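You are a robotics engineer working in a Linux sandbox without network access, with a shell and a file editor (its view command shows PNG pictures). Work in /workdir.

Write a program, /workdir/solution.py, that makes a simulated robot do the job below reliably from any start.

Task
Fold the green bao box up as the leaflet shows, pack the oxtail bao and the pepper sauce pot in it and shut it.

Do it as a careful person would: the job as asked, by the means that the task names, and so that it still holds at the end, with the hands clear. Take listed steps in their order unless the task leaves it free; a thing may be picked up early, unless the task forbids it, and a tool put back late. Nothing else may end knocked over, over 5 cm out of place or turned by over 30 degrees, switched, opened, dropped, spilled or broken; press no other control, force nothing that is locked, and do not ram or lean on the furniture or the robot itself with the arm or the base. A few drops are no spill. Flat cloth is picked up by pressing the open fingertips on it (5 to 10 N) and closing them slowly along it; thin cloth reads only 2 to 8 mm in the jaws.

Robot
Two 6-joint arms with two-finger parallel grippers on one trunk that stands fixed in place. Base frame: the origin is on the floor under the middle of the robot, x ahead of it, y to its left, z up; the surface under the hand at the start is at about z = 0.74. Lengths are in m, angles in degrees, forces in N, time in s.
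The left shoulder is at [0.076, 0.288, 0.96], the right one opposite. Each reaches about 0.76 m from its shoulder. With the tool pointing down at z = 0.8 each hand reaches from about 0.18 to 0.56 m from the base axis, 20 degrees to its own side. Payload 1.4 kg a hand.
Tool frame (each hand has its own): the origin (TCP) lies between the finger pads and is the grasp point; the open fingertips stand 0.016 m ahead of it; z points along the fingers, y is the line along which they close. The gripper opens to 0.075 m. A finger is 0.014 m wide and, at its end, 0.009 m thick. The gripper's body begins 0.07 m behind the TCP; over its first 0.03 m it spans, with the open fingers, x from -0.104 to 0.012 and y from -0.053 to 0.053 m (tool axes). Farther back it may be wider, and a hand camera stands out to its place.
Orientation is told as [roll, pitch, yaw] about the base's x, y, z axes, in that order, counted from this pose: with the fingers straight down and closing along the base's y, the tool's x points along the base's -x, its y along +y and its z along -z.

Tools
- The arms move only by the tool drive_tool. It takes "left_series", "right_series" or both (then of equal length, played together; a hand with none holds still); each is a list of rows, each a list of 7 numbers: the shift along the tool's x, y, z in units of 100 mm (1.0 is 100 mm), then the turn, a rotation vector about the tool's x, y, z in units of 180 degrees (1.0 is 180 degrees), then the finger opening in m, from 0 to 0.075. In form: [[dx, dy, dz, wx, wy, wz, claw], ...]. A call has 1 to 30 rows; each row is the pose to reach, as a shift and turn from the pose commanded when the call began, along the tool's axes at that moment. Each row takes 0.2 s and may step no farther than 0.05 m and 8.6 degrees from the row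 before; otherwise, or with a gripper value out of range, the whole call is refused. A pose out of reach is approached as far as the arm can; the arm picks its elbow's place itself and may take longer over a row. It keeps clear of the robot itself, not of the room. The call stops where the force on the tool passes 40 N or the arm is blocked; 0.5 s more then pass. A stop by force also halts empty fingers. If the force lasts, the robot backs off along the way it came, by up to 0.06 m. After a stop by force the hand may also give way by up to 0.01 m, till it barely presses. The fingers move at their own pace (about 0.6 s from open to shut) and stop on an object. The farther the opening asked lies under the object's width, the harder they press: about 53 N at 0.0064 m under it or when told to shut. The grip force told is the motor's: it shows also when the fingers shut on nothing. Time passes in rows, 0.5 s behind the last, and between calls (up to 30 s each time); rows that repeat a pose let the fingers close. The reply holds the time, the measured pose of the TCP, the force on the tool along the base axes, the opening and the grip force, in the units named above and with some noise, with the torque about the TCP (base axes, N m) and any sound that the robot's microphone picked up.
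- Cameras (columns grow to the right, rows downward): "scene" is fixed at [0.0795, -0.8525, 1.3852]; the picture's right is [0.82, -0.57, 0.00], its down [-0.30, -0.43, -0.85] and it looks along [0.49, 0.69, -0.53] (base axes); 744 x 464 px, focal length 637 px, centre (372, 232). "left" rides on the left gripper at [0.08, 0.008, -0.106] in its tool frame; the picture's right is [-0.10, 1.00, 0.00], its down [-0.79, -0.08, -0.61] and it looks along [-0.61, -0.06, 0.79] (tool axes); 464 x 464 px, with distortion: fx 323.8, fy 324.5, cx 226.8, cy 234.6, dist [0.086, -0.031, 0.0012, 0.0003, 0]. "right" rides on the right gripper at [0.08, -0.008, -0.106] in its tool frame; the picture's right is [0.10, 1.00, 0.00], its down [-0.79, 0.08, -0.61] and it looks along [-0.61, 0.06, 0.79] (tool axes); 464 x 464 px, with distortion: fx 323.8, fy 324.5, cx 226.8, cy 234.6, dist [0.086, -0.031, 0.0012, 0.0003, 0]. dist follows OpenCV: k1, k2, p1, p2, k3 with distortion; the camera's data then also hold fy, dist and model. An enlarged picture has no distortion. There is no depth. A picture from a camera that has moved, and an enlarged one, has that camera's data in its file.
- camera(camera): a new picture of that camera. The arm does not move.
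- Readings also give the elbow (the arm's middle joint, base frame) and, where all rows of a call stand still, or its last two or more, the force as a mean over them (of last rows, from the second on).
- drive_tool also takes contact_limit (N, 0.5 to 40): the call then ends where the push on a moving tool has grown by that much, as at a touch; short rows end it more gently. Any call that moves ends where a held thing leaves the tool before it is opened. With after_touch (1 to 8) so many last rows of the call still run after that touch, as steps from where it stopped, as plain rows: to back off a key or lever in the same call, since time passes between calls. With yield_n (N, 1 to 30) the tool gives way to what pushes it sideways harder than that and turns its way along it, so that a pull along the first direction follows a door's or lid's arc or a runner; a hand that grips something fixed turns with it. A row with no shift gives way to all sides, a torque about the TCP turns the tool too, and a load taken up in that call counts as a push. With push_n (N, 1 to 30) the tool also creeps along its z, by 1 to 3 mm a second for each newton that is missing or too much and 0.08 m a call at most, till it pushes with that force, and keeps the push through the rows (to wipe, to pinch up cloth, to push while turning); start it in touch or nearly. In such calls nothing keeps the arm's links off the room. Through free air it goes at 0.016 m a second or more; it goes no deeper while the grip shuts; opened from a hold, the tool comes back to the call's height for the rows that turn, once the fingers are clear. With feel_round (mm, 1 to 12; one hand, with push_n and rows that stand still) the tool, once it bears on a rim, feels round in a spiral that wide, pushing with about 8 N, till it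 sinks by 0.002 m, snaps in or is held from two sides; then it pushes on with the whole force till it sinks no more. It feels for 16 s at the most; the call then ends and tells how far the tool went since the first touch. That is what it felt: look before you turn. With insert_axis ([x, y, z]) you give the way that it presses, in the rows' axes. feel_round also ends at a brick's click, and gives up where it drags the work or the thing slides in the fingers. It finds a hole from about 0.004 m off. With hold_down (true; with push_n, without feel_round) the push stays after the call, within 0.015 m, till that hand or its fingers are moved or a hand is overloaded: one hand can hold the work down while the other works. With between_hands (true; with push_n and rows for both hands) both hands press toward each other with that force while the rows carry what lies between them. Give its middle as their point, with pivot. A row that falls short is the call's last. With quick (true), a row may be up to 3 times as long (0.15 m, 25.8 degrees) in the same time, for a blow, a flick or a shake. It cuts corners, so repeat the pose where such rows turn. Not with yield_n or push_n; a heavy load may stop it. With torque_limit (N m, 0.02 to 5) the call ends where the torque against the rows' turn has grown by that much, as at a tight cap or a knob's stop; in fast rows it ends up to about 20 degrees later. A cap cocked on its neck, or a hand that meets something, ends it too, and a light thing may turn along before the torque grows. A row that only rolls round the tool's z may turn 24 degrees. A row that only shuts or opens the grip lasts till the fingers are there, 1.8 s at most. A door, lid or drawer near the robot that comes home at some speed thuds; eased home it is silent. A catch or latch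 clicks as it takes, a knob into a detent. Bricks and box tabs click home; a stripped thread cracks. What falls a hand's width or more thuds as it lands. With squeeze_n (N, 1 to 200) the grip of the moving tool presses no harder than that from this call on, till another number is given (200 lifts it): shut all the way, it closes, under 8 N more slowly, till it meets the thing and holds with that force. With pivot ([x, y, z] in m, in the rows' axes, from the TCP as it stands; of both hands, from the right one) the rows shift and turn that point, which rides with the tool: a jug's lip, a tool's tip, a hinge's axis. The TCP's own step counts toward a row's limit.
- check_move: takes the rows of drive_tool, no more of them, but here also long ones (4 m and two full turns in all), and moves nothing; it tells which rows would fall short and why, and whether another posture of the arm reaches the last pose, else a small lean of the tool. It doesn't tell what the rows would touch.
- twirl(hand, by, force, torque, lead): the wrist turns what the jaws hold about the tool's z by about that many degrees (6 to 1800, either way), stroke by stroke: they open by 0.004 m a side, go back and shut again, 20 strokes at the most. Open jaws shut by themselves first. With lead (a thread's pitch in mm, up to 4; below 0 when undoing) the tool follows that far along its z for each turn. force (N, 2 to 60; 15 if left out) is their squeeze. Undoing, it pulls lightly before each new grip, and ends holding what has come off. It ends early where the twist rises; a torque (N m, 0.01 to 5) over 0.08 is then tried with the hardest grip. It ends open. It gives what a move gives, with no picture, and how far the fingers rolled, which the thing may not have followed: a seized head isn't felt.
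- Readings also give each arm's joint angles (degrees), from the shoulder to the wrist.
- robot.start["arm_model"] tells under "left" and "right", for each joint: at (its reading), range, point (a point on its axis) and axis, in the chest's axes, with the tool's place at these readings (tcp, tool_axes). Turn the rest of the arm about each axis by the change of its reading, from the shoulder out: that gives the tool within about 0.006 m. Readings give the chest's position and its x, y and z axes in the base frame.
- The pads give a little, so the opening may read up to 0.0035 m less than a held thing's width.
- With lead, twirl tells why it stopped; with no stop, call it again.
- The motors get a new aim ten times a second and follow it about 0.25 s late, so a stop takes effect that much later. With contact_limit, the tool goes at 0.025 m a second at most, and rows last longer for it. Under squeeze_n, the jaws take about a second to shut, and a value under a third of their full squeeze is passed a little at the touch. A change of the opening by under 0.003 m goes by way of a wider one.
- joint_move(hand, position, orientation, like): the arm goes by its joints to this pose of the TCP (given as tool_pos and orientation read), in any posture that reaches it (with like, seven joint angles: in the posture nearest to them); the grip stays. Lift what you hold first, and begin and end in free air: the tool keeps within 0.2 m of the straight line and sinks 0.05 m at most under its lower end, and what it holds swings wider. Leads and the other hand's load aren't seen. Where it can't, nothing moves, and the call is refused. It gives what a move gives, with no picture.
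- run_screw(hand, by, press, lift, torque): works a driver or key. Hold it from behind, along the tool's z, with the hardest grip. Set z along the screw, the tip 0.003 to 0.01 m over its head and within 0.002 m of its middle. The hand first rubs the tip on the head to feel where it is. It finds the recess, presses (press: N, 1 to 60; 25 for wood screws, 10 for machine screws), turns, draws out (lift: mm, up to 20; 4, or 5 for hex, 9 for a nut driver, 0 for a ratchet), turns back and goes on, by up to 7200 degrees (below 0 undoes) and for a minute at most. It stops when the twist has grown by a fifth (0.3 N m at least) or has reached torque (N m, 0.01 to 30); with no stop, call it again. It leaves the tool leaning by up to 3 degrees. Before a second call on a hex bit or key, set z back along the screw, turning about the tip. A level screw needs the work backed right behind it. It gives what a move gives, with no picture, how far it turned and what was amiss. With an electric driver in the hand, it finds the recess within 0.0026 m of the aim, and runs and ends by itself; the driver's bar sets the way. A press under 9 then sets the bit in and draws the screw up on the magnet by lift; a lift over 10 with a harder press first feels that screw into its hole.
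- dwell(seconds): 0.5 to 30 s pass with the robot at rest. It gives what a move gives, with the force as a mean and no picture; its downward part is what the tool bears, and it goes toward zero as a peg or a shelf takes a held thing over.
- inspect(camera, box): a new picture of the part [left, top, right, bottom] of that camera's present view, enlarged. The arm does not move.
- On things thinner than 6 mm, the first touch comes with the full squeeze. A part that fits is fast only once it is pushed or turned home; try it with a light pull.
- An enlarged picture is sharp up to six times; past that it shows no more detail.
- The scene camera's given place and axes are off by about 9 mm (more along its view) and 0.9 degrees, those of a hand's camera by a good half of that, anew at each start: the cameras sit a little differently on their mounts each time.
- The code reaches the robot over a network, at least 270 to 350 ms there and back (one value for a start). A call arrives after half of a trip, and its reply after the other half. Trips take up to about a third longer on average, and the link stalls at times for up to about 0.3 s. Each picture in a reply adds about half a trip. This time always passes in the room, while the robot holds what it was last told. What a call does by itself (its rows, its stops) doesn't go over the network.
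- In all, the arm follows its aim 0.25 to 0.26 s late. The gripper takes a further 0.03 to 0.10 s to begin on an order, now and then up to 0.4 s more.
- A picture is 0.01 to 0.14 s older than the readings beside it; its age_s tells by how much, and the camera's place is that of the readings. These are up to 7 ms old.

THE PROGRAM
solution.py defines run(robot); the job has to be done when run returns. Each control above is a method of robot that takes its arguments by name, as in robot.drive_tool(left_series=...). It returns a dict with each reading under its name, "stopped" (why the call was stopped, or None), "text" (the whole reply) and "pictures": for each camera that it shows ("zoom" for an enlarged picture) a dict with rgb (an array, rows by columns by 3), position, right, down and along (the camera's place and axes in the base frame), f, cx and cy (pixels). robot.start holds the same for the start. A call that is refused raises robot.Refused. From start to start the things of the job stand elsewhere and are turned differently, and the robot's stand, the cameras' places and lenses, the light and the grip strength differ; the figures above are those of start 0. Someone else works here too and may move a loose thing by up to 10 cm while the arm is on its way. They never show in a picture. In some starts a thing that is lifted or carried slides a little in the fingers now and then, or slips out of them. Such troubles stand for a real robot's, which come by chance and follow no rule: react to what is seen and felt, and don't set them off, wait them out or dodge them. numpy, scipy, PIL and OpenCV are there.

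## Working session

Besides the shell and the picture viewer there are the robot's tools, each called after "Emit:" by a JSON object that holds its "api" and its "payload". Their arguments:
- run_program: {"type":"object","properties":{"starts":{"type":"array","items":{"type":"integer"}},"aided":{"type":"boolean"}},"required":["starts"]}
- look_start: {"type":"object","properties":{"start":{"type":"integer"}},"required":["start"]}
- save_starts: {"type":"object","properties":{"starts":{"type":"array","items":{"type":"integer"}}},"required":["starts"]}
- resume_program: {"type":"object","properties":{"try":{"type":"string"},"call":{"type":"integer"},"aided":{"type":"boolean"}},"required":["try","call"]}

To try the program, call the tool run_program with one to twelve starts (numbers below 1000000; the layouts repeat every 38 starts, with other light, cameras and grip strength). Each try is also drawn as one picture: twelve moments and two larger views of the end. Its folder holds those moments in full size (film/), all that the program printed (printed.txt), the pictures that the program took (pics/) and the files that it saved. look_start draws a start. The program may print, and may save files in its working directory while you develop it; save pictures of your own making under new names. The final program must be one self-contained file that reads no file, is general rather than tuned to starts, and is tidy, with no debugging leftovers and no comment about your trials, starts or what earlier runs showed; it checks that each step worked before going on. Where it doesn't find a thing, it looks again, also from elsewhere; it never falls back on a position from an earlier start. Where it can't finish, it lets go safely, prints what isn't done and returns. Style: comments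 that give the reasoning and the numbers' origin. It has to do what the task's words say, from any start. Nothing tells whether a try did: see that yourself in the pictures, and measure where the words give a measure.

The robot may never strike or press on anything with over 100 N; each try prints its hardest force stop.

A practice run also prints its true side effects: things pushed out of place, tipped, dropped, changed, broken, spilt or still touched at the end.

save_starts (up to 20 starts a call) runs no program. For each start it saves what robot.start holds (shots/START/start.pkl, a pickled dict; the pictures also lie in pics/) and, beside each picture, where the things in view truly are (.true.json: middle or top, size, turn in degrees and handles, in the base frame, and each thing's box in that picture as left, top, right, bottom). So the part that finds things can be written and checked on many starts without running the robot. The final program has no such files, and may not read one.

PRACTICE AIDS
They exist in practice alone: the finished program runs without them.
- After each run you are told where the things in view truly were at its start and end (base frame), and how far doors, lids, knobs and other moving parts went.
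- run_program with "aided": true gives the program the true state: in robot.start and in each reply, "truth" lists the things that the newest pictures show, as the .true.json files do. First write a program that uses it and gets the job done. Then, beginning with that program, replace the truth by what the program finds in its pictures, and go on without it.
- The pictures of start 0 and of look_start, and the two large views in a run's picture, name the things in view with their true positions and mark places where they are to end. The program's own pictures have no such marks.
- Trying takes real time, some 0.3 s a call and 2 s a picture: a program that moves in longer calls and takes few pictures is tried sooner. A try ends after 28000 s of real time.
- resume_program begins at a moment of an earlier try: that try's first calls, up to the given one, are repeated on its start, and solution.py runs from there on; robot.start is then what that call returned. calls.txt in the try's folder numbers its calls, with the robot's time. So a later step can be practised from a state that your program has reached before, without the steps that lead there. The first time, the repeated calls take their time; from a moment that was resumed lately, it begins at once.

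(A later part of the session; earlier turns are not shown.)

```bash
cd /workdir; cat new/f_survey.py new/h_place.py
```

```text
# ---------------------------------------------------------------- calibration on the flat blank

# Fingertip places round the blank's middle (x, outward, height) and angles, like those of the work.
SURVEY = [(-0.03, 0.10, 0.12, 0, 0, 15), (-0.03, 0.06, 0.11, 50, 0, 0), (-0.01, 0.07, 0.09, 90, -15, -10),
          (0.03, 0.05, 0.10, 90, -20, 25), (-0.03, 0.0, 0.10, 40, -15, 25), (-0.03, 0.02, 0.10, 0, -25, 0),
          (0.01, 0.02, 0.12, 0, -5, 40), (-0.03, 0.10, 0.10, -45, 0, 0), (0.03, 0.10, 0.08, 0, 10, 20)]
FLAT_CORNERS = corners((-0.125, 0.295), (-0.23, 0.23), [0])


def aside(rig, arm):
    """A pose out at the arm's side: farther back only if the arm would else be in the scene camera's way."""
    middle = corners(np.linspace(0.25, 0.65, 7), np.linspace(-0.2, 0.25, 7), [TABLE])
    sights = np.linspace(middle, rig.robot.start["pictures"]["scene"]["position"], 60)

    def hidden(T):
        joints = np.r_[arm.forward(arm.inverse(T, arm.zero))[1], [T[:3, 3]]]
        links = np.linspace(joints[:-1], joints[1:], 8).reshape(-1, 3)
        return max(np.mean(cKDTree(links).query(sights)[0].min(0) < 0.07), 0.15)

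    return min((hand_at(arm, (x, arm.sign * y, TABLE + 0.19), (yaw, 0, 0))
                for x, y, yaw in ((0.15, 0.53, -30), (0.0, 0.53, -70), (-0.08, 0.5, -90))), key=hidden)


def lookout(arm, y, yaw=0):
    """As high as the wrist lets a hand look down from, `y` to its own side."""
    return hand_at(arm, (0.29, arm.sign * y, TABLE + 0.205), (yaw, 2, 0))


def find_tip(light, guess):
    """The pixel of a fingertip's end, in a picture in which the finger is the darkest thing."""
    x0, y0 = np.round(guess).astype(int) - 36
    patch = cv2.resize(light[y0:y0 + 72, x0:x0 + 72], None, fx=4, fy=4, interpolation=cv2.INTER_CUBIC)
    level = 0.5 * (np.percentile(patch, 4) + np.percentile(patch[:100], 20))
    labels = cv2.connectedComponents((patch < level).astype(np.uint8))[1]
    foot = labels[-1][labels[-1] > 0]
    if not len(foot):
        return np.full(2, np.nan)
    rows, columns = np.nonzero(labels == np.bincount(foot).argmax())
    top = rows.min()
    if top == 0:
        return np.full(2, np.nan)
    return np.array([x0 + (columns[np.abs(rows - top - 10) <= 4].mean() + 0.5) / 4, y0 + top / 4]) - 0.5


class Shot:
    """A hand's picture of the flat blank: the camera's pose in the blank's frame, and the arm's readings."""

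    def __init__(self, arm, view, box, weight):
        self.arm, self.view, self.camera, self.weight = arm, view, inv(box) @ view.camera, weight
        self.q, self.width, self.loads = arm.q, arm.width, arm.loads(arm.q)
        self.tool = inv(arm.forward(arm.q)[0]) @ arm.read


def calibrate(rig, surveys):
    """Fit the arms' errors, the cameras' mounts and the blank's places to [(blank's pose, shots), ...].

    Gives the last place of the blank and the share of its shots that the fit explains.
    """
    fingers, anchors = [], []
    for arm in rig.arms:
        own = [shot for _, shots in surveys for shot in shots if shot.arm is arm]
        if len(own) > 4:       # the fingers stand still in the pictures while all else moves
            ends = corners([0.006], np.array([-1, 1]) * (own[-1].width / 2 + 0.001), [0.0142])
            light = np.median([shot.view.light for shot in own], 0).astype(np.float32)
            tips = [find_tip(light, guess) for guess in own[0].view.pixels(ends, arm.told_mount)]
            fingers.append((arm, own[0].view, ends, np.array(tips)))
        # However far the wrist is off, a hand straight ahead of its shoulder is within 3 mm of its reading.
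        q = arm.inverse(hand_at(arm, (0.4, arm.points[0, 1], TABLE + 0.06), (0, 0, 0)), arm.zero)
        anchors.append((arm, q, arm.loads(q), arm.forward(q)[0]))
    # How far each unknown may be off: the mount, the arm's shift, then each joint's offset, give and play.
    spread = np.r_[[0.005] * 3, [0.01] * 3, [0.02] * 3, np.radians([0.6, 0.6, 0.6, 4, 2.5, 2.5]),
                   np.radians([1e-3, 0.3, 1, 1, 1, 1e-3]), np.radians([1e-3, 0.3, 0.1, 0.25, 0.25, 0.25])]
    spread = np.r_[spread, spread, [0.05, 0.05, 0.1] * len(surveys)]

    def unpack(x):
        for arm, own in zip(rig.arms, x[:54].reshape(2, -1)):
            arm.mount = arm.told_mount @ pose(rot(own[3:6]), own[:3])
            arm.shift, arm.error = own[6:9], own[9:].reshape(3, 6)
        return [lying(box[0, 3] + dx, box[1, 3] + dy, heading(box) + np.degrees(turn))
                for (box, _), (dx, dy, turn) in zip(surveys, x[54:].reshape(-1, 3))]

    def misses(x):
        places, result = unpack(x), [x / spread]
        result += [(arm.truly(q, loads) - read)[:3, 3] / 0.003 for arm, q, loads, read in anchors]
        for arm, view, ends, tips in fingers:
            result.append(np.nan_to_num(view.pixels(ends, arm.mount) - tips).ravel() / 0.4)
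        for place, (_, shots) in zip(places, surveys):
            for shot in shots:
                T = shot.arm.truly(shot.q, shot.loads) @ shot.tool
                shown = place @ shot.camera @ inv(shot.arm.mount)
                result.append(shot.weight * np.r_[(shown[:3, 3] - T[:3, 3]) / 0.0007,
                                                  rotvec(shown[:3, :3] @ T[:3, :3].T) / 0.003])
        return np.concatenate(result)

    x = np.zeros(len(spread))
    for loss, scale, rounds in (("linear", 1, 4), ("soft_l1", 2, 8), ("cauchy", 2.5, 6)):     # ever more lenient
        fit = least_squares(misses, x, x_scale=10 * spread, loss=loss, f_scale=scale, max_nfev=rounds)
        x = fit.x
    last = fit.fun[-6 * len(surveys[-1][1]):].reshape(-1, 6)
    return unpack(x)[-1], np.mean(np.abs(last).max(1) < 6)


def locate_blank(rig):
    """The flat blank's pose to a few centimetres, from the scene camera or else from a hand's."""
    for arm in [None] + rig.arms:
        if arm:
            rig.swing({arm: lookout(arm, 0.06)})
        box, share = find_blank(rig.look(arm) if arm else rig.look_down(), range(-180, 180, 4))
        if arm:
            rig.swing({arm: aside(rig, arm)})
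        if share > 0.7:
            return box
    raise Failure("the flat blank was not found")


def first_shot(rig, arm, box):
    """Calibrate an arm roughly by one shot from high up; gives the blank's pose, and the shot if it fits."""
    rig.swing({arm: lookout(arm, max(arm.sign * box[1, 3] + 0.06, 0))})
    view, found = rig.look(arm), box
    for _ in range(2):       # a camera that looks degrees past its pose distorts the first find
        found = find_blank(view, heading(found) + np.arange(-15, 16, 3))[0]
        points = fit_camera(view, found)
    if points < 100:         # of some 450 on the outline
        return box, []
    shots = [Shot(arm, view, found, 1)]
    return calibrate(rig, [(found, shots)])[0], shots


def survey_shots(rig, arm, box, more):
    """One hand's shots of the flat blank, from round its middle and from more (pose, weight) pairs."""
    shots = []
    middle = np.array([max(box[0, 3], 0.36), arm.sign * max(arm.sign * box[1, 3], -0.09), TABLE])      # in reach
    for target, weight in [(hand_at(arm, middle + [x, arm.sign * y, z], a), 1) for x, y, z, *a in SURVEY] + more:
        if arm.margin(target) > 4:
            rig.swing({arm: target})
            view = rig.look(arm)
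            if fit_camera(view, box) > 60:
                shots.append(Shot(arm, view, box, weight))
    rig.swing({arm: aside(rig, arm)})
    return shots


def card_moved(before, after):
    """Whether two views from one place show the green in other places; its rim flickers by a pixel or two."""
    same = (before.card == after.card) | before.blocked | after.blocked
    return np.sum(~grown(same, 1)) > 0.01 * before.card.sum() + 50


def calibrate_scene(rig, view):
    """Measure the scene camera's true pose on the flat blank, if it sees enough of it."""
    told, eye = inv(rig.scene_fix) @ view.camera, view.camera[:3, 3]
    for _ in range(3):       # from a flat angle, one degree is 6 cm on the table
        found = find_blank(view, heading(rig.box) + np.arange(-12, 13, 3))[0]
        view.camera = about(eye, np.cross(unit(found[:3, 3] - eye), unit(rig.box[:3, 3] - eye))) @ view.camera
    if fit_camera(view, rig.box) > 120:
        rig.scene_fix, rig.scene_known = view.camera @ inv(told), True


def survey(rig, earlier=()):
    """Calibrate both arms and the scene camera on the flat blank, which must lie still meanwhile."""
    rig.swing({arm: aside(rig, arm) for arm in rig.arms})
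    for tried in range(3):
        known = earlier and not tried
        box, shots = rig.box if known else locate_blank(rig), {}
        region = apply(box, FLAT_CORNERS)
        before = rig.look_down(region)
        for arm in rig.arms:
            box, shots[arm] = (box, []) if known else first_shot(rig, arm, box)
            # Later the box is looked at from beside it, so that pose counts double.
            shots[arm] += survey_shots(rig, arm, box, [(beside(arm), 2)] if earlier else [])
        after = rig.look_down(region)
        if card_moved(before, after) or min(map(len, shots.values())) < 5:
            continue
        both = shots[rig.left] + shots[rig.right]
        rig.box, explained = calibrate(rig, [*earlier, (box, both)])
        if explained > 0.75:
            calibrate_scene(rig, after)
            return [*earlier, (rig.box, both)]
    raise Failure("the arms could not be calibrated on the blank")
# ---------------------------------------------------------------- doing, checking and repeating

# The back wall is folded with the lid turned to the left, clear of the leaflet and in the left wrist's
# range. All else is done square to the robot, as near as the trunk lets a leaning hand come.
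BACK_PLACE, MAIN_PLACE = lying(0.378, 0.015, 15), lying(0.405, 0, 0)


def attempt(rig, step, *arguments):
    """Run a step, bring both hands home however it ends, and look at the result."""
    try:
        step(rig, *arguments)
        home(rig)
    except Stopped:
        retreat(rig)
    see(rig)


def in_place(rig, slack=1.0):
    dx, dy = rig.box[:2, 3] - rig.place[:2, 3]
    return max(abs(dx) / 0.008, abs(dy) / 0.015, abs(heading(rig.box) - heading(rig.place)) / 3) < slack


def bring_to_place(rig, slack=1.0):
    for force in (9, 9, 9, 9, 12, 12, 15, 15):       # a fingertip that presses too lightly slips on the card
        if in_place(rig, slack) or rig.folds["lid"] > 15:       # a lid that is partly down bars the front wall
            return
        side_up = any(rig.folds[side + " outer"] + rig.folds[side + " inner"] > 25 for side in SIDES)
        if side_up and rig.folds["front"] > 45:
            attempt(rig, slide)
        else:
            attempt(rig, drag, force)
        slack = min(slack, 1.3)
    if not in_place(rig, 2):
        raise Failure("the box could not be moved to where the hands reach it")


def repeat(rig, what, done, step, *arguments, tries=4):
    """Attempt a step until a look shows it done; the box is put back first if it has strayed."""
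    for _ in range(tries):
        if not done():
            bring_to_place(rig, 2)
            attempt(rig, step, *arguments)
    if not done():
        raise Failure(what)


# ---------------------------------------------------------------- moving the box

def next_stroke(rig):
    """Where one drag is to bring the blank. The leaflet stands at the far right, so a lid that points
    to the right is swung round farther to the left."""
    turn, goal = heading(rig.box), rig.place
    if turn < -8 and rig.folds["back"] < 20:
        goal = lying(0.36, 0.12, min(turn + (30 if rig.box[1, 3] > 0.07 else 10), 10))
    return lying(*goal[:2, 3], turn + np.clip(heading(goal) - turn, -30, 30))


def finger_spot(rig, arm, goal):
    """The point of the flat card, farthest to the hand's side, that stays over the table and in reach."""
    flat = [number for number, name in enumerate(NAMES)
            if rig.folds["back"] + rig.folds["left wing"] < 10 or name.endswith(("inner", "top", "outer"))]
    cells = np.argwhere(~grown(~np.isin(RASTER, flat), 22)[::5, ::5])
    spots = np.c_[cells * 0.005 - 0.32, np.zeros(len(cells))]
    ends = np.array([apply(T, spots) for T in (rig.box, goal)])
    stretch = np.linalg.norm((ends - arm.points[1])[..., :2], axis=2).max(0)
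    awkward = np.maximum(0.33 - ends[..., 0].min(0), 0) + np.maximum(stretch - 0.44, 0)
    return spots[np.argmax(arm.sign * ends[..., 1].mean(0) - 10 * awkward - 0.1 * np.abs(spots[:, 0]))]


def drag(rig, force):
    """Slide the blank under a fingertip of each hand; one alone could not turn it."""
    goal = blend(rig.box, next_stroke(rig), 1.25)       # the card creeps back under the fingers
    spots = {arm: finger_spot(rig, arm, goal) for arm in rig.arms}

    def aim(arm, point, height=0.0, push=(0, 0, 0)):
        return Aim(hand_at(arm, point + height * UP, (0, -5, 5)), 0.0, push)

    def tips():
        return {arm: apply(arm.pose, [0, 0, TIP]) for arm in spots}

    here = {arm: apply(rig.box, spot) for arm, spot in spots.items()}
    rig.settle({arm: [aim(arm, p, 0.1), aim(arm, p, 0.012)] for arm, p in here.items()}, squeeze_n=FULL)
    rig.move({arm: [aim(arm, p), aim(arm, p, 0, -force * UP)] for arm, p in here.items()}, step=0.008, hold=1)
    ends = {arm: apply(goal @ inv(rig.box), p) for arm, p in tips().items()}
    for friction in (0.5, 0.55, 0.65, 0.75):
        here = tips()
        way = {arm: np.linalg.norm(ends[arm] - p) for arm, p in here.items()}
        if max(way.values()) < 0.006:
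            break
        push = {arm: force * (friction * (ends[arm] - p) / max(way[arm], 0.006) - UP) for arm, p in here.items()}
        rig.move({arm: [aim(arm, p, 0, push[arm]), aim(arm, ends[arm], 0, push[arm])] for arm, p in here.items()},
                 step=0.01, hold=1)
    rig.box = blend(rig.box, goal, 0.8)
    rig.move({arm: [aim(arm, p, 0, -2 * UP), aim(arm, p, 0.012), aim(arm, p, 0.1)] for arm, p in tips().items()})


def on_front_wall(rig, arm, angle, grip, back=0.0, force=0, y=0.063):
    """The aim that has the front wall's upper part between the fingers, drawn back along them."""
    spot = apply(panel_frames({"front": angle})["front"], [-0.111, arm.sign * y, 0])
    R = ry(angle - 90) @ hand_axes(arm, 90, -37, 0)
    return Aim(rig.box @ pose(R, spot - back * R[:, 2]), grip, -force * UP, (0, 0, 0))


def grip_front(rig, arm, force, y=0.063):
    angle = rig.folds["front"]
    rig.settle({arm: [on_front_wall(rig, arm, angle, 0.035, back, y=y) for back in (0.09, 0.045)]}, squeeze_n=FULL)
    rig.move({arm: on_front_wall(rig, arm, angle, 0.035, y=y)}, step=0.015)
    rig.move({arm: on_front_wall(rig, arm, angle, 0.0, y=y)}, hold=3)
    check_pinch(arm)
    rig.move({arm: on_front_wall(rig, arm, angle, 0.0, 0, force, y)}, step=0.012)


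def release_front(rig, arm, angle, y=0.063):
    rig.move({arm: [on_front_wall(rig, arm, angle, grip, back, y=y)
                    for grip, back in [(0, 0)] + [(0.035, 0)] * 3 + [(0.035, 0.09)]]})


def check_pinch(arm):
    if arm.width < 0.0005:       # card reads 0.5 to 1.8 mm, empty fingers 0.4 at the most
        raise Stopped("the fingers missed the card")


def slide(rig, square=False):
    """Slide the standing box by its front wall. Between locked sides, that wall then stays as it is turned."""
    half_up = {arm: 20 < rig.folds[arm.side + " outer"] < 80 for arm in rig.arms}       # such a flap is in the way
    arm, angle = min(rig.arms, key=lambda arm: half_up[arm] - arm.sign * (rig.box[1, 3] - 0.03)), rig.folds["front"]
    grip_front(rig, arm, 1, 0.045)
    rig.box = rig.place
    rig.move({arm: on_front_wall(rig, arm, angle, 0.0, 0, 1, 0.045)}, step=0.008, hold=2)
    if square:
        rig.move({arm: [on_front_wall(rig, arm, a, 0.0, 0, 12, 0.045) for a in (angle, 91)]}, step=0.012, hold=3)
        angle = rig.folds["front"] = 89
    release_front(rig, arm, angle, 0.045)
```

```bash
cd /workdir; cat new/i_walls.py new/j_sides.py
```

```text
# ---------------------------------------------------------------- front and back walls
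# Points on panels are given where they lie on the flat blank.

def hold(rig, arm, x, y, width, angles, high=0.1, firmly=20):
    """Press on the card with about half of the 40 N that stop a move; gives the way back up."""
    def aim(z, force=0):
        return touch(rig, arm, [x, y, z], -UP, angles, -force * UP, width)

    rig.settle({arm: [aim(high), aim(0.012)]}, squeeze_n=FULL)
    rig.move({arm: [aim(-0.003), aim(0.001, firmly)]}, step=0.01, hold=1)
    return [aim(0.001), aim(0.012), aim(high)]


def hook(rig, arm, hinge, out, length, top, angles, force):
    """Catch a flat flap's edge on a fingertip's corner and carry it up round its crease.

    `hinge` is a point of the crease and `out` the way from there to the edge. The finger lands on the
    table just beyond the edge and pushes toward the crease; the edge stays caught by that push.
    """
    out = np.array(out, float)

    def aim(angle, radius=length, z=0.0, push=0, down=0):
        along = out * np.cos(np.radians(angle)) + UP * np.sin(np.radians(angle))
        return touch(rig, arm, hinge + along * radius + UP * z, -out - UP, angles,
                     -unit(along + out) * push - UP * down)

    rig.move({arm: aim(0, length + 0.003, 0.09)})
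    for beyond in length + np.array([0.003, 0.006, 0.002, 0.009]):
        rig.settle({arm: [aim(0, beyond, 0.04), aim(0, beyond, 0.007)]}, squeeze_n=FULL)
        rig.move({arm: [aim(0, beyond, -0.001), aim(0, beyond, -0.001, 0, 4)]}, step=0.005, hold=1)
        rig.move({arm: aim(0, length, -0.001, force + 2, 4)}, step=0.008, hold=1)
        rig.move({arm: [aim(angle, push=force) for angle in (6, 12)]}, hold=1)
        if abs((apply(inv(rig.box) @ arm.pose, aim(0).at) - hinge) @ out - length) < 0.014:
            break
        rig.move({arm: pose(None, 0.02 * UP) @ arm.pose})       # it rode over the edge
    else:
        raise Stopped("the edge was not caught")
    rig.move({arm: [aim(angle, push=force) for angle in steps(12, top)[1:]]}, hold=1)
    rig.move({arm: [aim(top, length + 0.015), aim(top * 0.6, length + 0.025)]}, hold=1)


def crack_wing(rig):
    """Bend the lid's left wing up a little, so that it can be pinched."""
    up = hold(rig, rig.right, 0.108, -0.02, 0.0, (90, -33, 0))
    hook(rig, rig.left, np.array([0.18, 0.0825, 0]), (0, 1, 0), 0.0583, 50, (0, -5, -5), 4)
    rig.folds["left wing"] = 24
    rig.move({rig.left: touch(rig, rig.left, [0.15, 0.18, 0.1], -UP, (0, -5, 0)), rig.right: up})


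def raise_back(rig):
    """Lift lid and back wall by the wing, then bend the wing flat again: the sides need its room."""
    if rig.folds["back"] < 35 and rig.folds["left wing"] < 15:
        return crack_wing(rig)
    arm, back, wing, lid = rig.left, rig.folds["back"], rig.folds["left wing"], rig.folds["lid"]

    def aim(back, wing, grip=None, out=0.048, twist=None, low=0.0):
        frame = panel_frames({"back": back, "lid": lid, "left wing": wing})["left wing"]
        if twist is None:          # keeps the wrist within its range as the lid comes up
            twist = np.interp(back, (0, 30, 60, 90, 115), (0, 5, 22, 42, 50))
        return Aim(rig.box @ frame @ pose(hand_axes(arm, twist, 0, 90), (0.186, 0.0825 + out, -low)), grip)

    up = hold(rig, rig.right, -0.04, -0.06, 0.0, (90, -38, -20))
    steep = max(wing + 3, 31)                         # any flatter, the gripper's body meets the table
    low = 0.05 * np.sin(np.radians(steep - wing))     # puts the wing's edge midway between the fingertips
    rig.settle({arm: [aim(back, steep + 14, 0.024, 0.11), aim(back, steep, 0.024, 0.09, low=low)]})
    rig.move({arm: [aim(back, steep, out=0.068, low=low), aim(back, steep, 0.018)]}, step=0.012)
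    rig.move({arm: aim(back, steep, 0.0)}, hold=5, squeeze_n=35)
    check_pinch(arm)
    for key in ((30, 30), (60, 28), (90, 25), (115, 25)):
        if key[0] > back:
            rig.move({arm: aim(*key)}, step=0.015, hold=1)
    for *key, twist in ((90, 10, 48), (88, -15, 48), (86, -38, 48), (80, -6, 40), (60, 0, 28)):
        rig.move({arm: aim(*key, twist=twist)}, step=0.015, hold=1)
    rig.move({arm: aim(60, 0, 0.03, twist=28)}, hold=2, squeeze_n=FULL)
    rig.move({arm: aim(60, 5, out=0.1, twist=28)})
    rig.folds.update({"back": 50, "left wing": -3})
    rig.move({rig.right: up})


# The back wall's angle -> the finger's distance from the crease, and the hand's angles.
BACK_KEYS = [(45, 0.085, 0, 0, 76), (65, 0.065, 10, 20, 62), (85, 0.058, 20, 15, 60),
             (100, 0.055, 25, 5, 60), (120, 0.052, 28, -5, 55), (145, 0.052, 25, -20, 45)]


def overfold_back(rig):
    """Push the back wall over until its ears meet the flaps; it then stays at about 84 degrees."""
    arm = rig.left

    def aim(angle, y=0.066, force=0.0):
        radius, *angles = keyed(BACK_KEYS, angle)
        return press(rig, arm, {"back": angle}, "back", (0.056 + radius, y), angles, force)

    first = min(rig.folds["back"], 75) - 10
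    rig.move({arm: moved(rig, arm, aim(first, 0.175), 0.03, 0.03, 0)})
    up = hold(rig, rig.right, 0.0, -0.195, OPEN, (90, -40, 0), firmly=25)
    rig.settle({arm: aim(first, 0.175)})
    rig.move({arm: aim(first)})
    rig.move({arm: [aim(a, force=np.interp(a, (100, 152), (1, 7))) for a in steps(first, 152)]}, hold=25)
    rig.move({arm: [aim(angle) for angle in steps(152, 68)]})
    rig.folds["back"] = 84
    rig.move({arm: aim(68, 0.19), rig.right: up})


def raise_front(rig):
    up = hold(rig, rig.left, -0.010, 0.03, 0.045, (90, -42, -4), 0.13)
    hook(rig, rig.right, np.array([-0.056, -0.04, 0]), (-1, 0, 0), 0.0663, 70, (90, -22, 6), 6)
    rig.folds["front"] = 38
    rig.move({rig.right: touch(rig, rig.right, [-0.125, -0.08, 0.09], -UP, (90, -22, 0))})
    rig.move({rig.left: up})


def overfold_front(rig):
    """As the back wall. The holder stands on the side flap, since the wall comes down over the floor."""
    if rig.folds["front"] < 24:
        return raise_front(rig)
    arm = rig.right

    def aim(angle, force=0.0):
        angles = (90, -15, np.interp(angle, (15, 60, 150), (-15, -12, -8)))
        return press(rig, arm, {"front": angle}, "front", (-0.106, -0.04), angles, force)

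    first = min(rig.folds["front"], 70) - 12
    up = hold(rig, rig.left, 0.0, 0.2, OPEN, (90, -38, 0), 0.13)
    rig.settle({arm: [touch(rig, arm, [-0.127, -0.05, z], [1, 0, 0], (90, -20, -5)) for z in (0.1, 0.02)]})
    rig.move({arm: [aim(a, np.interp(a, (100, 150), (1, 6))) for a in steps(first, 150)]}, hold=25)
    rig.move({arm: [aim(angle) for angle in steps(150, 68)]})
    rig.folds["front"] = 85
    rig.move({arm: touch(rig, arm, [-0.1, -0.06, 0.12], -UP, (90, -15, 0)), rig.left: up})


# ---------------------------------------------------------------- ears

def on_ear(rig, arm, wall, lean, angle, height, radius, angles, force, **more):
    name = f"{arm.side} {wall} ear"
    point = ((0.056 + height) * (1 if wall == "back" else -1), arm.sign * (0.0886 + radius))
    return press(rig, arm, {wall: lean, name: angle}, name, point, angles, force, **more)


def fold_back_ear(rig, arm):
    """No one posture follows the ear all the way: a level hand starts it, a leaning one finishes it."""
    name, back = arm.side + " back ear", rig.folds["back"]

    def start(angle, force=0.0):       # the wall gives way before the ear does, till it is past upright
        lean = np.interp(angle, (0, 30), (back, 95))
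        radius, *angles = keyed([(0, 0.041, 0, 0, 64), (45, 0.038, 5, -2, 67), (90, 0.033, 10, -4, 70)], angle)
        return on_ear(rig, arm, "back", lean, angle, np.interp(back, (60, 84), (0.034, 0.026)), radius, angles, force)

    def finish(angle, force=0.0):
        angles = keyed([(45, 90, -38, -18, 14), (110, 90, -36, -14, 10), (160, 90, -28, -20, 10)], angle)
        lean = np.interp(angle, (105, 160), (back, min(back, 62)))      # nothing holds the wall; it yields
        height = np.interp(angle, (60, 130), (0.034, 0.028))
        return on_ear(rig, arm, "back", lean, angle, height, 0.036, angles, force)

    if rig.folds[name] < 42:
        rig.settle({arm: [moved(rig, arm, start(-16), 0, 0.07, 0.03), moved(rig, arm, start(-16), 0, 0.035, 0)]})
        rig.move({arm: start(-16)})
        rig.move({arm: [start(angle, 1.2) for angle in steps(-16, 88, 12)]}, hold=1)
        rig.folds[name] = 50
        rig.move({arm: [start(70), moved(rig, arm, start(45), 0, 0.02, 0),
                        moved(rig, arm, start(45), -0.01, 0.07, 0.03)]})
    rig.settle({arm: [moved(rig, arm, finish(25), -0.02, 0.06, 0.03), moved(rig, arm, finish(25), 0, 0.02, 0)]})
    for first, last in ((25, 110), (110, 160)):
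        rig.move({arm: [finish(angle, 0.5) for angle in steps(first, last, 12)]}, hold=2)
    rig.move({arm: [finish(angle) for angle in steps(160, 70, 15)] + [moved(rig, arm, finish(70), -0.01, 0.05, 0.02)]})
    rig.folds.update({name: 88, "back": min(back, 62)})


def fold_front_ear(rig, arm):
    """The far finger sweeps the ear in; closing the hand takes it on toward the wall."""
    def aim(angle, force=0.0):
        width = np.interp(angle, (30, 75, 110, 145, 163), (0.0, 0.055, 0.050, 0.027, 0.012))
        return on_ear(rig, arm, "front", rig.folds["front"], angle, 0.032, np.interp(angle, (40, 90), (0.040, 0.033)),
                      (90, -48, 0), force, width=width, finger=arm.sign)

    rig.settle({arm: [moved(rig, arm, aim(-18), 0.02, 0.06, 0.05), moved(rig, arm, aim(-18), 0, 0.04, 0)]})
    rig.move({arm: aim(-18)})
    for first, last in ((-18, 110), (110, 163)):
        rig.move({arm: [aim(angle, 0.5) for angle in steps(first, last, 12)]}, hold=2)
    rig.move({arm: [aim(angle) for angle in steps(163, 80, 15)] + [moved(rig, arm, aim(80), 0, 0.05, 0.04)]})
    rig.folds[arm.side + " front ear"] = 89


EAR_IN = 82        # an ear that stands out farther jams the side wall


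def fold_ears(rig, arm):
    """Both ears of one side, the back one first, while the other hand holds the box by its front wall."""
    holder = rig.other(arm)
    grip_front(rig, holder, 18)
    see(rig)
    for wall, fold in (("back", fold_back_ear), ("front", fold_front_ear)):
        for _ in range(2):
            if rig.folds[f"{arm.side} {wall} ear"] < EAR_IN:
                fold(rig, arm)
                home(rig, arm)
                see(rig)
    rig.move({holder: on_front_wall(rig, holder, 93, 0.0, 0, 8)}, hold=2)      # leaves the wall upright
    rig.folds["front"] = 85
    release_front(rig, holder, 90)
# ---------------------------------------------------------------- side walls

# The inner finger's way with the inner wall, over the ears and down: outward, height, opening, pitch, roll.
ROLL_PATH = [(0.230, 0.050, 0, -20, 25), (0.180, 0.040, 0, -20, 30), (0.151, 0.061, 0, -35, 25),
             (0.127, 0.078, 0.02, -40, 25), (0.098, 0.086, 0.04, -40, 25), (0.071, 0.084, 0.042, -40, 22),
             (0.046, 0.076, 0.044, -40, 15), (0.042, 0.055, 0.044, -40, 8), (0.046, 0.032, 0.040, -40, 3)]
# A wall that has been rolled before keeps its curl and is pushed up by the outer finger instead, while
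# the inner one passes over it: the wall's angle, distance from its crease, opening, the hand's lean.
AGAIN_PATH = [(22, 0.13, OPEN, 50), (30, 0.055, OPEN, 55), (50, 0.05, OPEN, 50), (70, 0.05, OPEN, 40),
              (90, 0.05, 0.052, 32)]


def rolling(rig, arm, *keys):
    return [touch(rig, arm, [0.008, arm.sign * y, z], [0, -arm.sign, 0], (0, pitch, roll),
                  width=width, finger=-arm.sign) for y, z, width, pitch, roll in keys]


def behind_outer(rig, arm, angle, radius, width, lean):
    name = arm.side + " outer"
    point = apply(panel_frames({name: angle})[name], [0.008, arm.sign * (0.0907 + radius), -CARD / 2])
    R = rx(-arm.sign * lean) @ hand_axes(arm, 0, -40, 0)
    return Aim(rig.box @ pose(R, point - R @ [0, arm.sign * width / 2, TIP]), width)


def over_ears(rig, arm, z, width, force=0, x=0.012):
    """The aim that has the fingers astride both ears of a side, or its finished wall."""
    return Aim(rig.box @ hand_at(arm, (x, arm.sign * 0.0886, z), (0, -37, 0)), width, -force * UP, (HALF, 0, TIP))


def leave_ears(rig, arm):
    keys = [(0.007, 0.0)] + [(0.007, 0.016)] * 4 + [(0.025, 0.05)] * 2 + [
        (0.08, 0.05, 0, -0.005), (0.12, 0.05, 0, -0.03)]
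    rig.move({arm: [over_ears(rig, arm, *key) for key in keys]}, squeeze_n=FULL)


def raise_side(rig, arm):
    """Bend the inner wall up, pinch it, and stand the flap upright once, while the ears can still give way."""
    names = [arm.side + part for part in (" outer", " top", " inner")]
    first, top, inner = (rig.folds[name] for name in names)
    if first + top + inner < 20:
        hook(rig, arm, np.array([0, arm.sign * 0.160, 0]), (0, arm.sign, 0), 0.0674, 75, (0, -5, -6), 4)
        rig.folds.update(zip(names, (0, 7, 26)))
        return rig.move({arm: rolling(rig, arm, (0.24, 0.09, 0.0, -20, 25))})

    def aim(outer, grip=None, out=0.052):
        bent = min(inner + 5, max(103, first + top + inner + 5) - outer - top)      # keeps off the other hand
        frame = panel_frames(dict(zip(names, (outer, top, bent))))[names[2]]
        twist = np.interp(outer + top + inner, (30, 90), (-10, -36))                # and off the lid
        return Aim(rig.box @ frame @ pose(hand_axes(arm, twist, 0, 90), (-0.01, arm.sign * (0.1625 + out), 0)), grip)

    rig.settle({arm: [aim(first + 10, 0.03, 0.12), aim(first, 0.024, 0.095)]}, squeeze_n=FULL)
    rig.move({arm: aim(first)}, step=0.012)
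    rig.move({arm: aim(first, 0.0)}, hold=5, squeeze_n=35)
    check_pinch(arm)
    rig.move({arm: [aim(angle) for angle in steps(first, 88)]}, step=0.015, hold=4)
    rig.move({arm: [aim(angle) for angle in steps(88, 50, 15)]})
    rig.move({arm: [aim(50, 0.03)] * 4 + [aim(50, out=0.1)]}, squeeze_n=FULL)
    rig.folds[names[0]] = 38


def erect_back(rig, arm, holder):
    """Hold the back wall at about 87 degrees while the holder shuts on its ears, which locks both walls.

    The inner wall can't close over the ears of a wall under 84 degrees, and lands on the top of one
    over 90. That is finer than the arm can aim, so the wall is let back from where it stops: at
    91.5 degrees its ears meet the floor.
    """
    def aim(angle, y=0.082, force=0):
        return press(rig, arm, {"back": angle}, "lid", (0.156, arm.sign * y), (-6, 0, 68), push=(-force, 0, 0))

    first = min(rig.folds["back"], 70) - 12
    rig.settle({arm: [aim(80, 0.19), aim(first, 0.17)]})
    rig.move({arm: [aim(first)] + [aim(angle, force=1) for angle in steps(first, 87)]}, hold=1)
    slack = np.interp(rig.folds[arm.side + " wing"], (-10, 0), (0.015, 0.009))       # a wing bent back bears too
    rig.move({arm: moved(rig, arm, Aim(arm.pose), slack, 0, 0)}, hold=1)
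    rig.move({holder: over_ears(rig, holder, 0.005, 0.0, 15)}, hold=3)
    rig.folds["back"] = 87
    rig.move({arm: [aim(72), aim(72, 0.18)]})


def roll_side(rig, arm):
    """Roll the inner wall over the ears and down into the box."""
    if rig.folds[arm.side + " top"] + rig.folds[arm.side + " inner"] < 70:
        start, path = rolling(rig, arm, *ROLL_PATH[:2]), rolling(rig, arm, *ROLL_PATH[2:])
    else:
        aims = [behind_outer(rig, arm, *key) for key in AGAIN_PATH]
        start, path = aims[:2], aims[2:] + rolling(rig, arm, *ROLL_PATH[-2:])
    rig.settle({arm: start})
    rig.move({arm: path}, step=0.012, hold=1)
    if gap(arm.pose, path[-1].target)[0] > 0.025:
        raise Stopped("the side wall is stuck")


def lock_side(rig, arm):
    """Shut the fingers lightly on both walls, and press their top with the palm till both tabs click.

    The palm reaches the top only at a pitch near -48 degrees: steeper, the fingertips meet the floor,
    flatter, the camera meets the table. So the hand rocks about that pitch as it presses harder.
    """
    def astride(width, z, force=0, y=0.092, pitch=-48, x=0.035):
        tip = (x, arm.sign * (y - max(width, 0.007) / 2), z)
        return Aim(rig.box @ hand_at(arm, tip, (0, pitch, 0)), width, -force * UP, (0, 0, -0.078))

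    rig.move({arm: astride(0.040, 0.025, 0, 0.100, -40, 0.008)}, step=0.01)
    rig.move({arm: astride(0.024, 0.025, 0, 0.092, -40, 0.008)}, hold=2)
    rig.move({arm: astride(0.024, 0.016, 0, 0.1005)}, step=0.01, hold=1)
    for squeeze in (6, 20):        # the tabs may scrape over the floor on their way to the slots
        rig.move({arm: astride(0.0, 0.016)}, hold=9, squeeze_n=squeeze)
        if arm.width < 0.0085:
            break
    if not 0.004 < arm.width < 0.0085:       # both walls with the ears between them read 6.3 mm
        raise Stopped("the side wall does not close")
    rig.clicks = 0
    for force, pitch in ((20, -48), (27, -48), (28, -51), (28, -45), (32, -48), (36, -48)):
        if rig.clicks < 2 and arm.force < 33:
            rig.move({arm: astride(0.0, 0.012, force, pitch=pitch)}, step=0.008, hold=3, squeeze_n=6)
    if rig.clicks:
        rig.locked.add(arm.side)
    rig.move({arm: [astride(0.0, 0.014, 3), astride(0.03, 0.022, 0, 0.1035)]}, step=0.01, hold=2, squeeze_n=FULL)
    rig.folds.update({arm.side + part: 90 for part in (" outer", " top", " inner")})
    rig.move({arm: [over_ears(rig, arm, *key) for key in (
        (0.03, 0.04), (0.08, 0.05, 0, -0.005), (0.12, 0.05, 0, -0.03))]})


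def go_astride(rig, arm):
    rig.settle({arm: [over_ears(rig, arm, 0.12, 0.06, 0, -0.03), over_ears(rig, arm, 0.08, 0.06, 0, -0.005)]})
    rig.move({arm: over_ears(rig, arm, 0.025, 0.06)}, step=0.015)


def fold_side(rig, arm):
    """One side wall, while the other hand stands on the floor astride the ears of the other side."""
    holder, outer = rig.other(arm), arm.side + " outer"
    if rig.folds[outer] > 20 or rig.folds["front"] < 83:       # leaning out, it lifts its ear into the fold
        slide(rig, square=True)
        home(rig)
        see(rig)
    go_astride(rig, holder)
    rig.move({holder: over_ears(rig, holder, 0.015, 0.014)}, step=0.015, hold=2)
    rig.move({holder: [over_ears(rig, holder, 0.003, 0.014), over_ears(rig, holder, 0.005, 0.014, 15)]},
             step=0.01, hold=1)
    see(rig)
    for _ in range(3):
        if rig.folds[outer] < 28:
            raise_side(rig, arm)
            home(rig, arm)
            see(rig)
    if rig.folds[outer] >= 28:
        if holder.side in rig.locked:       # that side holds the back wall upright
            rig.move({holder: over_ears(rig, holder, 0.005, 0.0, 15)}, hold=5, squeeze_n=15)
        else:
            erect_back(rig, arm, holder)
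            home(rig, arm)
        see(rig)
        if rig.folds[outer] > 80:           # the tabs sit in their slots, though not yet home
            go_astride(rig, arm)
        else:
            roll_side(rig, arm)
        lock_side(rig, arm)
        home(rig, arm)
    leave_ears(rig, holder)
```

```bash
cd /workdir; cat new/k_items.py new/m_run.py new/l_lid.py
```

```text
# ---------------------------------------------------------------- the bao and the pot

class Item:
    """A thing to be packed. It is known by the oval at its top: half axes, height and the tint inside."""

    def __init__(self, name, arm, width, half_axes, height, tint, sure, parking, berth):
        self.name, self.arm, self.width = name, arm, width
        self.half_axes, self.height, self.tint = half_axes, height, np.array(tint, np.float32)
        self.round = half_axes[0] == half_axes[1]
        self.sure = sure                          # a share of the oval that nothing else on the table reaches
        self.parking = np.r_[parking, TABLE]      # clear of all that card and hands sweep
        self.berth = np.r_[berth, 0]              # its place in the box
        self.place = None
        self.missed = []                          # places at which a close look did not find it


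def things_to_pack(rig):
    """The bao is known by its upper bun, the pot by the red disc on its lid."""
    return [Item("bao", rig.left, 0.053, (0.039, 0.023), 0.032, (0.7, 0.3, -1), 0.48, (0.40, 0.50), (0.004, 0.031)),
            Item("sauce pot", rig.right, 0.050, (0.018, 0.018), 0.033, (1, -0.5, -0.5), 0.7,
                 (0.37, -0.41), (0.004, -0.046))]


def sight(view, item, middle, reach, doubt=0.8):
    """Look for an item round a point. Where it is expected, a share `doubt` of a sure sighting will do."""
    place, share = find_item(view, item, middle[:2] - reach, middle[:2] + reach)
    item.place = place if share > doubt * item.sure else None
    return item.place is not None


def views_of_side(rig, arm):
    """The scene camera's view and the hand's, with the hand in one place after another."""
    for y, yaw in ((0.36, 0), (0.3, -60), (0.16, 0), (0.36, 110)):
        yield rig.look_down(body=[])       # an item may show just inside the body's generous outline
        rig.swing({arm: lookout(arm, y, yaw)})
        yield rig.look(arm)


def look_for(rig, item):
    """Find an item on its hand's side of the table: the first sure sighting, or else the best of all."""
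    middle, reach = np.array([0.43, item.arm.sign * 0.27]), np.array([0.34, 0.36])
    item.place, best = None, 0.75 * item.sure
    for view in views_of_side(rig, item.arm):
        place, share = find_item(view, item, middle - reach, middle + reach)
        share *= 0.8 ** sum(np.linalg.norm(place[:3, 3] - point) < 0.03 for point in item.missed)
        if share > best:
            item.place, best = place, share
        if best > item.sure:
            break
    if item.place is None:
        raise Stopped(f"the {item.name} was not found")


def over(item, point, angles, height, grip=None):
    height += 0.03 * abs(np.sin(np.radians(angles[2])))       # a rolled hand has one finger lower
    return Aim(hand_at(item.arm, np.r_[point[:2], TABLE + height], angles), grip)


def eyeing(item, point, angles, height):
    """Drawn back along its fingers to a height, the hand has all of the item in its picture."""
    T = over(item, point, angles, 0.03).target
    return pose(None, T[:3, 2] / T[2, 2] * (height - 0.03)) @ T


def room(poses):
    """How far the hand stays off the trunk, which fills x under 0.16 up to 0.17 to each side."""
    P = np.vstack([apply(T, np.vstack(HAND)) for T in poses])
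    return np.maximum(P[:, 0] - 0.16, np.abs(P[:, 1]) - 0.17).min()


def caught(points, poses):
    """How many of these points the open hand would touch at these poses."""
    fingers = [corners((-0.02, HALF), (s * OPEN / 2, s * (OPEN / 2 + THICK)), (-0.058, TIP)) for s in (1, -1)]
    P = np.vstack([apply(inv(T), points) for T in poses])
    return sum(((P > part.min(0) - 0.005) & (P < part.max(0) + 0.005)).all(1).sum() for part in HAND + fingers)


def grasp_angles(rig, item, goal, ends, like=None):
    """The hand's angles at the item and at its goal: across the item, in reach, clear and leaning little.

    `ends` gives the angles that it may have at the goal, from its pitch and roll at the item.
    Angles once chosen (`like`) are kept as far as possible.
    """
    arm, point = item.arm, item.place[:3, 3]
    across = range(-90, 91, 30) if item.round else (-arm.sign * heading(item.place)) % 180 - np.array([0, 180])
    rims = Shape(to_state(rig.box, rig.folds)).point
    walls, options = rims[rims[:, 2] > TABLE + 0.02], []
    for start in product(across, range(-42, 31, 12), (0, -12, 12, 18)):
        yaw, pitch, roll = start
        poses = [eyeing(item, point, start, 0.12), over(item, point, start, 0.01).target]
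        clear = room(poses)
        cost = abs(pitch + 18) + roll ** 2 / 6 + 10 * caught(walls, poses) + (
            3000 * max(0.012 - clear, 0) if like is None else 2 * np.abs(np.subtract(start, like)).sum())
        if clear > -0.008:
            options += [(cost + 0.1 * abs(yaw - end[0]), poses, start, end) for end in ends(pitch, roll)]
    for _, poses, start, end in sorted(options, key=lambda option: option[0]):
        poses = poses + [over(item, goal, end, height).target for height in (0.1, 0.01)]
        if all(arm.margin(T) > 6 for T in poses) and rig.reaches(arm, poses):
            return start, end
    raise Stopped(f"the {item.name} is out of reach")


def check_held(item):
    if abs(item.arm.width - item.width) > 0.009:
        raise Stopped(f"the {item.name} is not in the fingers")


def pick_up(rig, item, goal, ends):
    """Close in on an item, as long as it stays put, and lift it a little; gives the hand's angles at the goal."""
    arm, start, height = item.arm, None, 0.12
    for _ in range(7):
        point = item.place[:3, 3]
        start, end = grasp_angles(rig, item, goal, ends, start)
        rig.swing({arm: eyeing(item, point, start, height)})
        if not sight(rig.look(arm), item, point, 0.15):
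            item.missed.append(point)
            raise Stopped("the item is no longer there")
        stayed = np.linalg.norm(item.place[:3, 3] - point) < 0.008
        if stayed and height < 0.06:
            break
        height = 0.055 if stayed and height < 0.1 else 0.08       # the bao is 0.042 high
    point = item.place[:3, 3]
    rig.move({arm: [over(item, point, start, 0.05), over(item, point, start, 0.010)]}, step=0.015, hold=1)
    rig.move({arm: over(item, point, start, 0.010, 0.0)}, hold=9, squeeze_n=10)      # both are soft and light
    check_held(item)
    rig.move({arm: over(item, point, start, 0.028)}, step=0.012, carrying=True)
    check_held(item)
    return end


def put_down(rig, item, point, angles, width, height=0.010):
    arm = item.arm
    check_held(item)
    rig.move({arm: over(item, point, angles, height)}, step=0.012, hold=1, carrying=True)
    rig.move({arm: over(item, point, angles, height, width)}, hold=3, squeeze_n=FULL)
    rig.move({arm: over(item, point, angles, 0.11)})


def park(rig, item):
    """Carry an item, just over the table, out of the way of the folding."""
    arm = item.arm
    for _ in range(6):
        try:
            look_for(rig, item)
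            if np.linalg.norm(item.place[:3, 3] - item.parking) > 0.025:
                angles = pick_up(rig, item, item.parking, lambda *lean: [(yaw, *lean) for yaw in (60, 30, 0)])
                rig.move({arm: over(item, item.parking, angles, 0.028)}, step=0.02, carrying=True)
                put_down(rig, item, item.parking, angles, OPEN)
                rig.move({arm: eyeing(item, item.parking, angles, 0.11)}, hold=1)
                if not sight(rig.look(arm), item, item.parking, 0.06):
                    raise Stopped("the item is not where it was put")
            return home(rig, arm)
        except Stopped:
            retreat(rig)
    raise Failure(f"the {item.name} could not be moved out of the way")


def is_packed(rig, item):
    """Look into the box from the item's side."""
    arm, berth = item.arm, apply(rig.box, item.berth)
    rig.settle({arm: over(item, berth, (90 - arm.sign * heading(rig.box), -5, -8), 0.14, OPEN)})
    there = sight(rig.look(arm), item, rig.box[:3, 3], 0.13, 1)
    home(rig, arm)
    return there and (np.abs(apply(inv(rig.box), item.place[:3, 3])[:2]) < (0.04, 0.068)).all()


def pack(rig, item):
    """Carry an item low up to the box, then over the side wall and down."""
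    arm = item.arm

    def into_box(pitch, _):       # steep enough to pass the side wall, and rolled off the lid
        return [(90 - arm.sign * heading(rig.box), np.clip(pitch, -24, 0), -9)]

    for _ in range(6):
        try:
            if item.place is None:
                look_for(rig, item)
            berth, edge = apply(rig.box, [item.berth, (-0.012, arm.sign * 0.2, 0)])
            angles = pick_up(rig, item, berth, into_box)
            rig.move({arm: [over(item, edge, angles, 0.028), over(item, edge, angles, 0.098)]},
                     step=0.025, carrying=True)
            rig.settle({arm: over(item, berth, angles, 0.098)}, step=0.025, carrying=True)
            put_down(rig, item, berth, angles, item.width + 0.008, 0.012)
            if is_packed(rig, item):
                return
        except Stopped:
            retreat(rig)
        see(rig)
        if is_packed(rig, item):
            return
        item.place = None
    raise Failure(f"the {item.name} is not packed")
# ---------------------------------------------------------------- the job

def prepare(rig, items):
    """Calibrate roughly, clear the table, lay the blank ready, and calibrate again where the work is."""
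    surveys = survey(rig)
    for item in items:
        park(rig, item)
    home(rig)
    see(rig)
    rig.place = BACK_PLACE
    bring_to_place(rig)
    survey(rig, surveys)
    home(rig)


def fold_back_wall(rig, items):
    see(rig)
    rig.flat = False
    repeat(rig, "the back wall could not be lifted",
           lambda: rig.folds["back"] > 35 and rig.folds["left wing"] < 8, raise_back, tries=6)
    repeat(rig, "the back wall does not stand", lambda: rig.folds["back"] > 77, overfold_back, tries=6)


def fold_front_wall(rig, items):
    rig.place = MAIN_PLACE
    bring_to_place(rig)
    repeat(rig, "the front wall does not stand", lambda: rig.folds["front"] > 78, overfold_front, tries=6)


def fold_all_ears(rig, items):
    for arm in (rig.right, rig.left):
        repeat(rig, f"the {arm.side} ears are not in",
               lambda: min(rig.folds[f"{arm.side} {wall} ear"] for wall in ("back", "front")) >= EAR_IN,
               fold_ears, arm, tries=3)


def fold_sides(rig, items):
    for arm in rig.arms:
        repeat(rig, f"the {arm.side} side wall is not locked",
               lambda: arm.side in rig.locked and rig.folds[arm.side + " outer"] > 80, fold_side, arm)


def pack_items(rig, items):
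    for item in items:
        bring_to_place(rig, 2)
        pack(rig, item)
        see(rig)
    attempt(rig, slide, True)


def fold_wings(rig, items):
    rig.folds.update(lid=0, tuck=0)       # no step has bent them yet, and the looks so far hardly showed them
    see(rig)
    for arm in rig.arms:
        repeat(rig, f"the lid's {arm.side} wing is not in",
               lambda: rig.folds[arm.side + " wing"] >= WING_IN and rig.folds["tuck"] >= TUCK_BENT,
               fold_lid_flaps, arm, tries=3)


def close_box(rig, items):
    repeat(rig, "the lid does not stay shut", lambda: rig.folds["back"] + rig.folds["lid"] > 172,
           shut_lid, tries=3)


STAGES = [("get ready", prepare), ("fold the back wall up", fold_back_wall),
          ("fold the front wall up", fold_front_wall), ("fold the ears in", fold_all_ears),
          ("fold and lock the side walls", fold_sides), ("pack the bao and the pot", pack_items),
          ("fold the lid's wings and tuck", fold_wings), ("shut the lid", close_box)]


def run(robot):
    rig = Rig(robot)
    items = things_to_pack(rig)
    for number, (_, stage) in enumerate(STAGES):
        try:
            stage(rig, items)
        except (Failure, robot.Refused) as failure:
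            print(f"Stopped: {failure}. Not done: {'; '.join(name for name, _ in STAGES[number:])}.")
            try:
                retreat(rig)
            except (Failure, robot.Refused):
                print("The hands could not be drawn clear.")
            return
    print("The box is folded, packed and shut.")
# ---------------------------------------------------------------- the lid

def on_tuck(rig, arm, lid, tuck, slant, grip=None, deep=0.030, y=0.060):
    """The aim that has the tuck between the fingers, from the side and slanted toward its crease."""
    frame = panel_frames({"back": rig.folds["back"], "lid": lid, "tuck": tuck})["tuck"]
    along = -np.array([np.sin(np.radians(slant)), arm.sign * np.cos(np.radians(slant)), 0])
    across = -arm.sign * UP
    R = np.array([np.cross(across, along), across, along]).T
    return Aim(rig.box @ frame @ pose(R, (0.2324 + deep, arm.sign * y, 0)), grip)


def fold_wing(rig, arm):
    """As a front ear: one finger sweeps the wing in, and closing the hand takes it on toward the lid."""
    name = arm.side + " wing"

    def aim(angle):
        point = (0.179, arm.sign * (0.0825 + np.interp(angle, (40, 90), (0.044, 0.036))))
        width = np.interp(angle, (30, 75, 110, 145, 163, 172), (0.0, 0.058, 0.054, 0.029, 0.012, 0.005))
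        return press(rig, arm, {**rig.folds, name: angle}, name, point, (90, -72, 0), 0.5,
                     width=width, finger=-arm.sign)

    rig.settle({arm: [moved(rig, arm, aim(-22), -0.02, 0.07, 0.02), moved(rig, arm, aim(-22), 0, 0.05, 0)]},
               squeeze_n=FULL)
    rig.move({arm: aim(-22)})
    for first, last in ((-22, 100), (100, 165)):
        rig.move({arm: [aim(angle) for angle in steps(first, last, 12)]}, hold=4)
    rig.move({arm: [aim(angle) for angle in steps(165, 70, 15)] + [moved(rig, arm, aim(70), 0, 0.05, 0)]})
    rig.folds[name] = 90


WING_IN = 85       # a wing that stands out farther lands on the side wall
TUCK_BENT = 33     # once bent, it rests at about 44 degrees


def fold_lid_flaps(rig, arm):
    """The other hand pinches the tuck and bends it, and so holds the lid while this one folds its wing."""
    holder, lid, tuck = rig.other(arm), rig.folds["lid"], rig.folds["tuck"]
    slant = 3 if tuck < TUCK_BENT else 15
    rig.settle({holder: [on_tuck(rig, holder, lid, tuck, slant + 30, 0.04, 0.06, 0.15),
                         on_tuck(rig, holder, lid, tuck, slant + 20, 0.04, 0.05, 0.105)]}, squeeze_n=FULL)
    rig.move({holder: on_tuck(rig, holder, lid, tuck, slant)}, step=0.015, hold=1)
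    rig.move({holder: on_tuck(rig, holder, lid, tuck, slant, 0.0)}, hold=5, squeeze_n=35)
    check_pinch(holder)
    if tuck < TUCK_BENT:       # to about half of the right angle; shutting the lid does the rest
        keys = [(0, 25), (0, 50), (-1, 70), (-2, 85), (-3, 98), (-3, 98), (-1, 70), (0, 46)]
        rig.move({holder: [on_tuck(rig, holder, lid + more, angle, slant) for more, angle in keys if angle > tuck]},
                 step=0.012, hold=1)
        tuck = rig.folds["tuck"] = 44
    leave = [on_tuck(rig, holder, lid, tuck, slant + more, 0.045, *spot) for more, *spot in (
        [0], [0], [0], [15, 0.045, 0.105], [25, 0.05, 0.15])]
    see(rig)
    for _ in range(2):
        if rig.folds[arm.side + " wing"] < WING_IN:
            fold_wing(rig, arm)
            home(rig, arm)
            see(rig)
    rig.move({holder: leave}, squeeze_n=FULL)


# Lid, tuck, and the front finger's distance from the tuck's crease. The tuck is squeezed well past the
# right angle, so that its edge comes down inside the front wall.
ROOF_KEYS = [(0, 60, 0.032), (0, 80, 0.032), (4, 100, 0.032), (18, 118, 0.032), (38, 125, 0.032),
             (54, 125, 0.032), (66, 119, 0.030), (73, 110, 0.024)]
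ROOF_Y = 0.058      # leaves 3 cm between the grippers' bodies


def on_lid(rig, arm, lid, lean, width=0.07, force=0):
    """The aim that has the rear finger on the lid; wide open, the other one passes in front of the box."""
    return press(rig, arm, {"back": rig.folds["back"], "lid": lid}, "lid", (0.203, arm.sign * ROOF_Y),
                 (90, -42, 0, lean), width=width, finger=arm.sign, push=-force * UP)


def push_lid_home(rig):
    rig.move({arm: [on_lid(rig, arm, 85, 2, force=1), on_lid(rig, arm, 96, -5, force=3)] for arm in rig.arms},
             step=0.008, hold=2)
    rig.folds.update(lid=93, tuck=86)
    rig.move({arm: [on_lid(rig, arm, 92, -5), moved(rig, arm, on_lid(rig, arm, 88, 0), 0, 0, 0.06)]
              for arm in rig.arms})


def shut_lid(rig):
    """Take lid and tuck like a roof between the fingers, lower them together, and press the lid home.

    The box slides under 1 N. So the fingertips follow the card's own arcs, and two hands keep it square.
    """
    back, first_lid, first_tuck = (rig.folds[name] for name in ("back", "lid", "tuck"))
    if first_lid > 64 and first_tuck > 60:       # the tuck is inside the front wall already
        aims = {arm: on_lid(rig, arm, first_lid - 6, 5) for arm in rig.arms}
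        rig.settle({arm: [moved(rig, arm, aim, 0, 0.1, 0.05), moved(rig, arm, aim, 0, 0, 0.04), aim]
                    for arm, aim in aims.items()}, squeeze_n=FULL)
        return push_lid_home(rig)

    def roof(arm, lid, tuck, deep=0.032):
        frames = panel_frames({"back": back, "lid": lid, "tuck": tuck})
        R = hand_axes(arm, 90, -42, 0, np.clip(lid + tuck / 2 - 90, 8, 30))       # along the roof's bisector
        across = R[:, 1] * np.sign(R[0, 1])
        clear = CARD / 2 + THICK * max(-across @ frames["tuck"][:3, 2], 0)       # for the finger's outer corner
        front = apply(frames["tuck"], [0.2324 + deep, arm.sign * ROOF_Y, -clear])
        inward = frames["lid"][:3, 2]
        width = (apply(frames["lid"], [0.2, 0, -CARD / 2]) - front) @ inward / min(across @ inward, -0.05)
        width = np.clip(width + np.interp(lid + tuck, (60, 104, 136), (0.02, 0.01, 0)), 0.02, OPEN)
        return Aim(rig.box @ pose(R, front + across * width / 2 - R @ [HALF, 0, TIP]), width,
                   -np.interp(lid, (0, 40), (0, 0.4)) * UP)

    def both(path, **options):
        rig.move({arm: path(arm) for arm in rig.arms}, **options)

    above = {arm: roof(arm, first_lid - 3, first_tuck - 10) for arm in rig.arms}
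    rig.settle({arm: [moved(rig, arm, aim, -0.01, 0.12, 0.05), moved(rig, arm, aim, 0, 0, 0.04)]
                for arm, aim in above.items()}, squeeze_n=FULL)
    both(lambda arm: [above[arm], roof(arm, first_lid, first_tuck + 5)], step=0.01)
    for lid, tuck, deep in ROOF_KEYS:
        if tuck > first_tuck + 5 or lid > first_lid + 10:
            both(lambda arm: roof(arm, max(lid, first_lid), tuck, deep), step=0.01, hold=2)
    both(lambda arm: [on_lid(rig, arm, 75, 15, 0.04, 0.5), on_lid(rig, arm, 75, 5, 0.055, 0.5)], step=0.01, hold=1)
    both(lambda arm: on_lid(rig, arm, 76, 5, force=0.5), hold=2)
    push_lid_home(rig)
```

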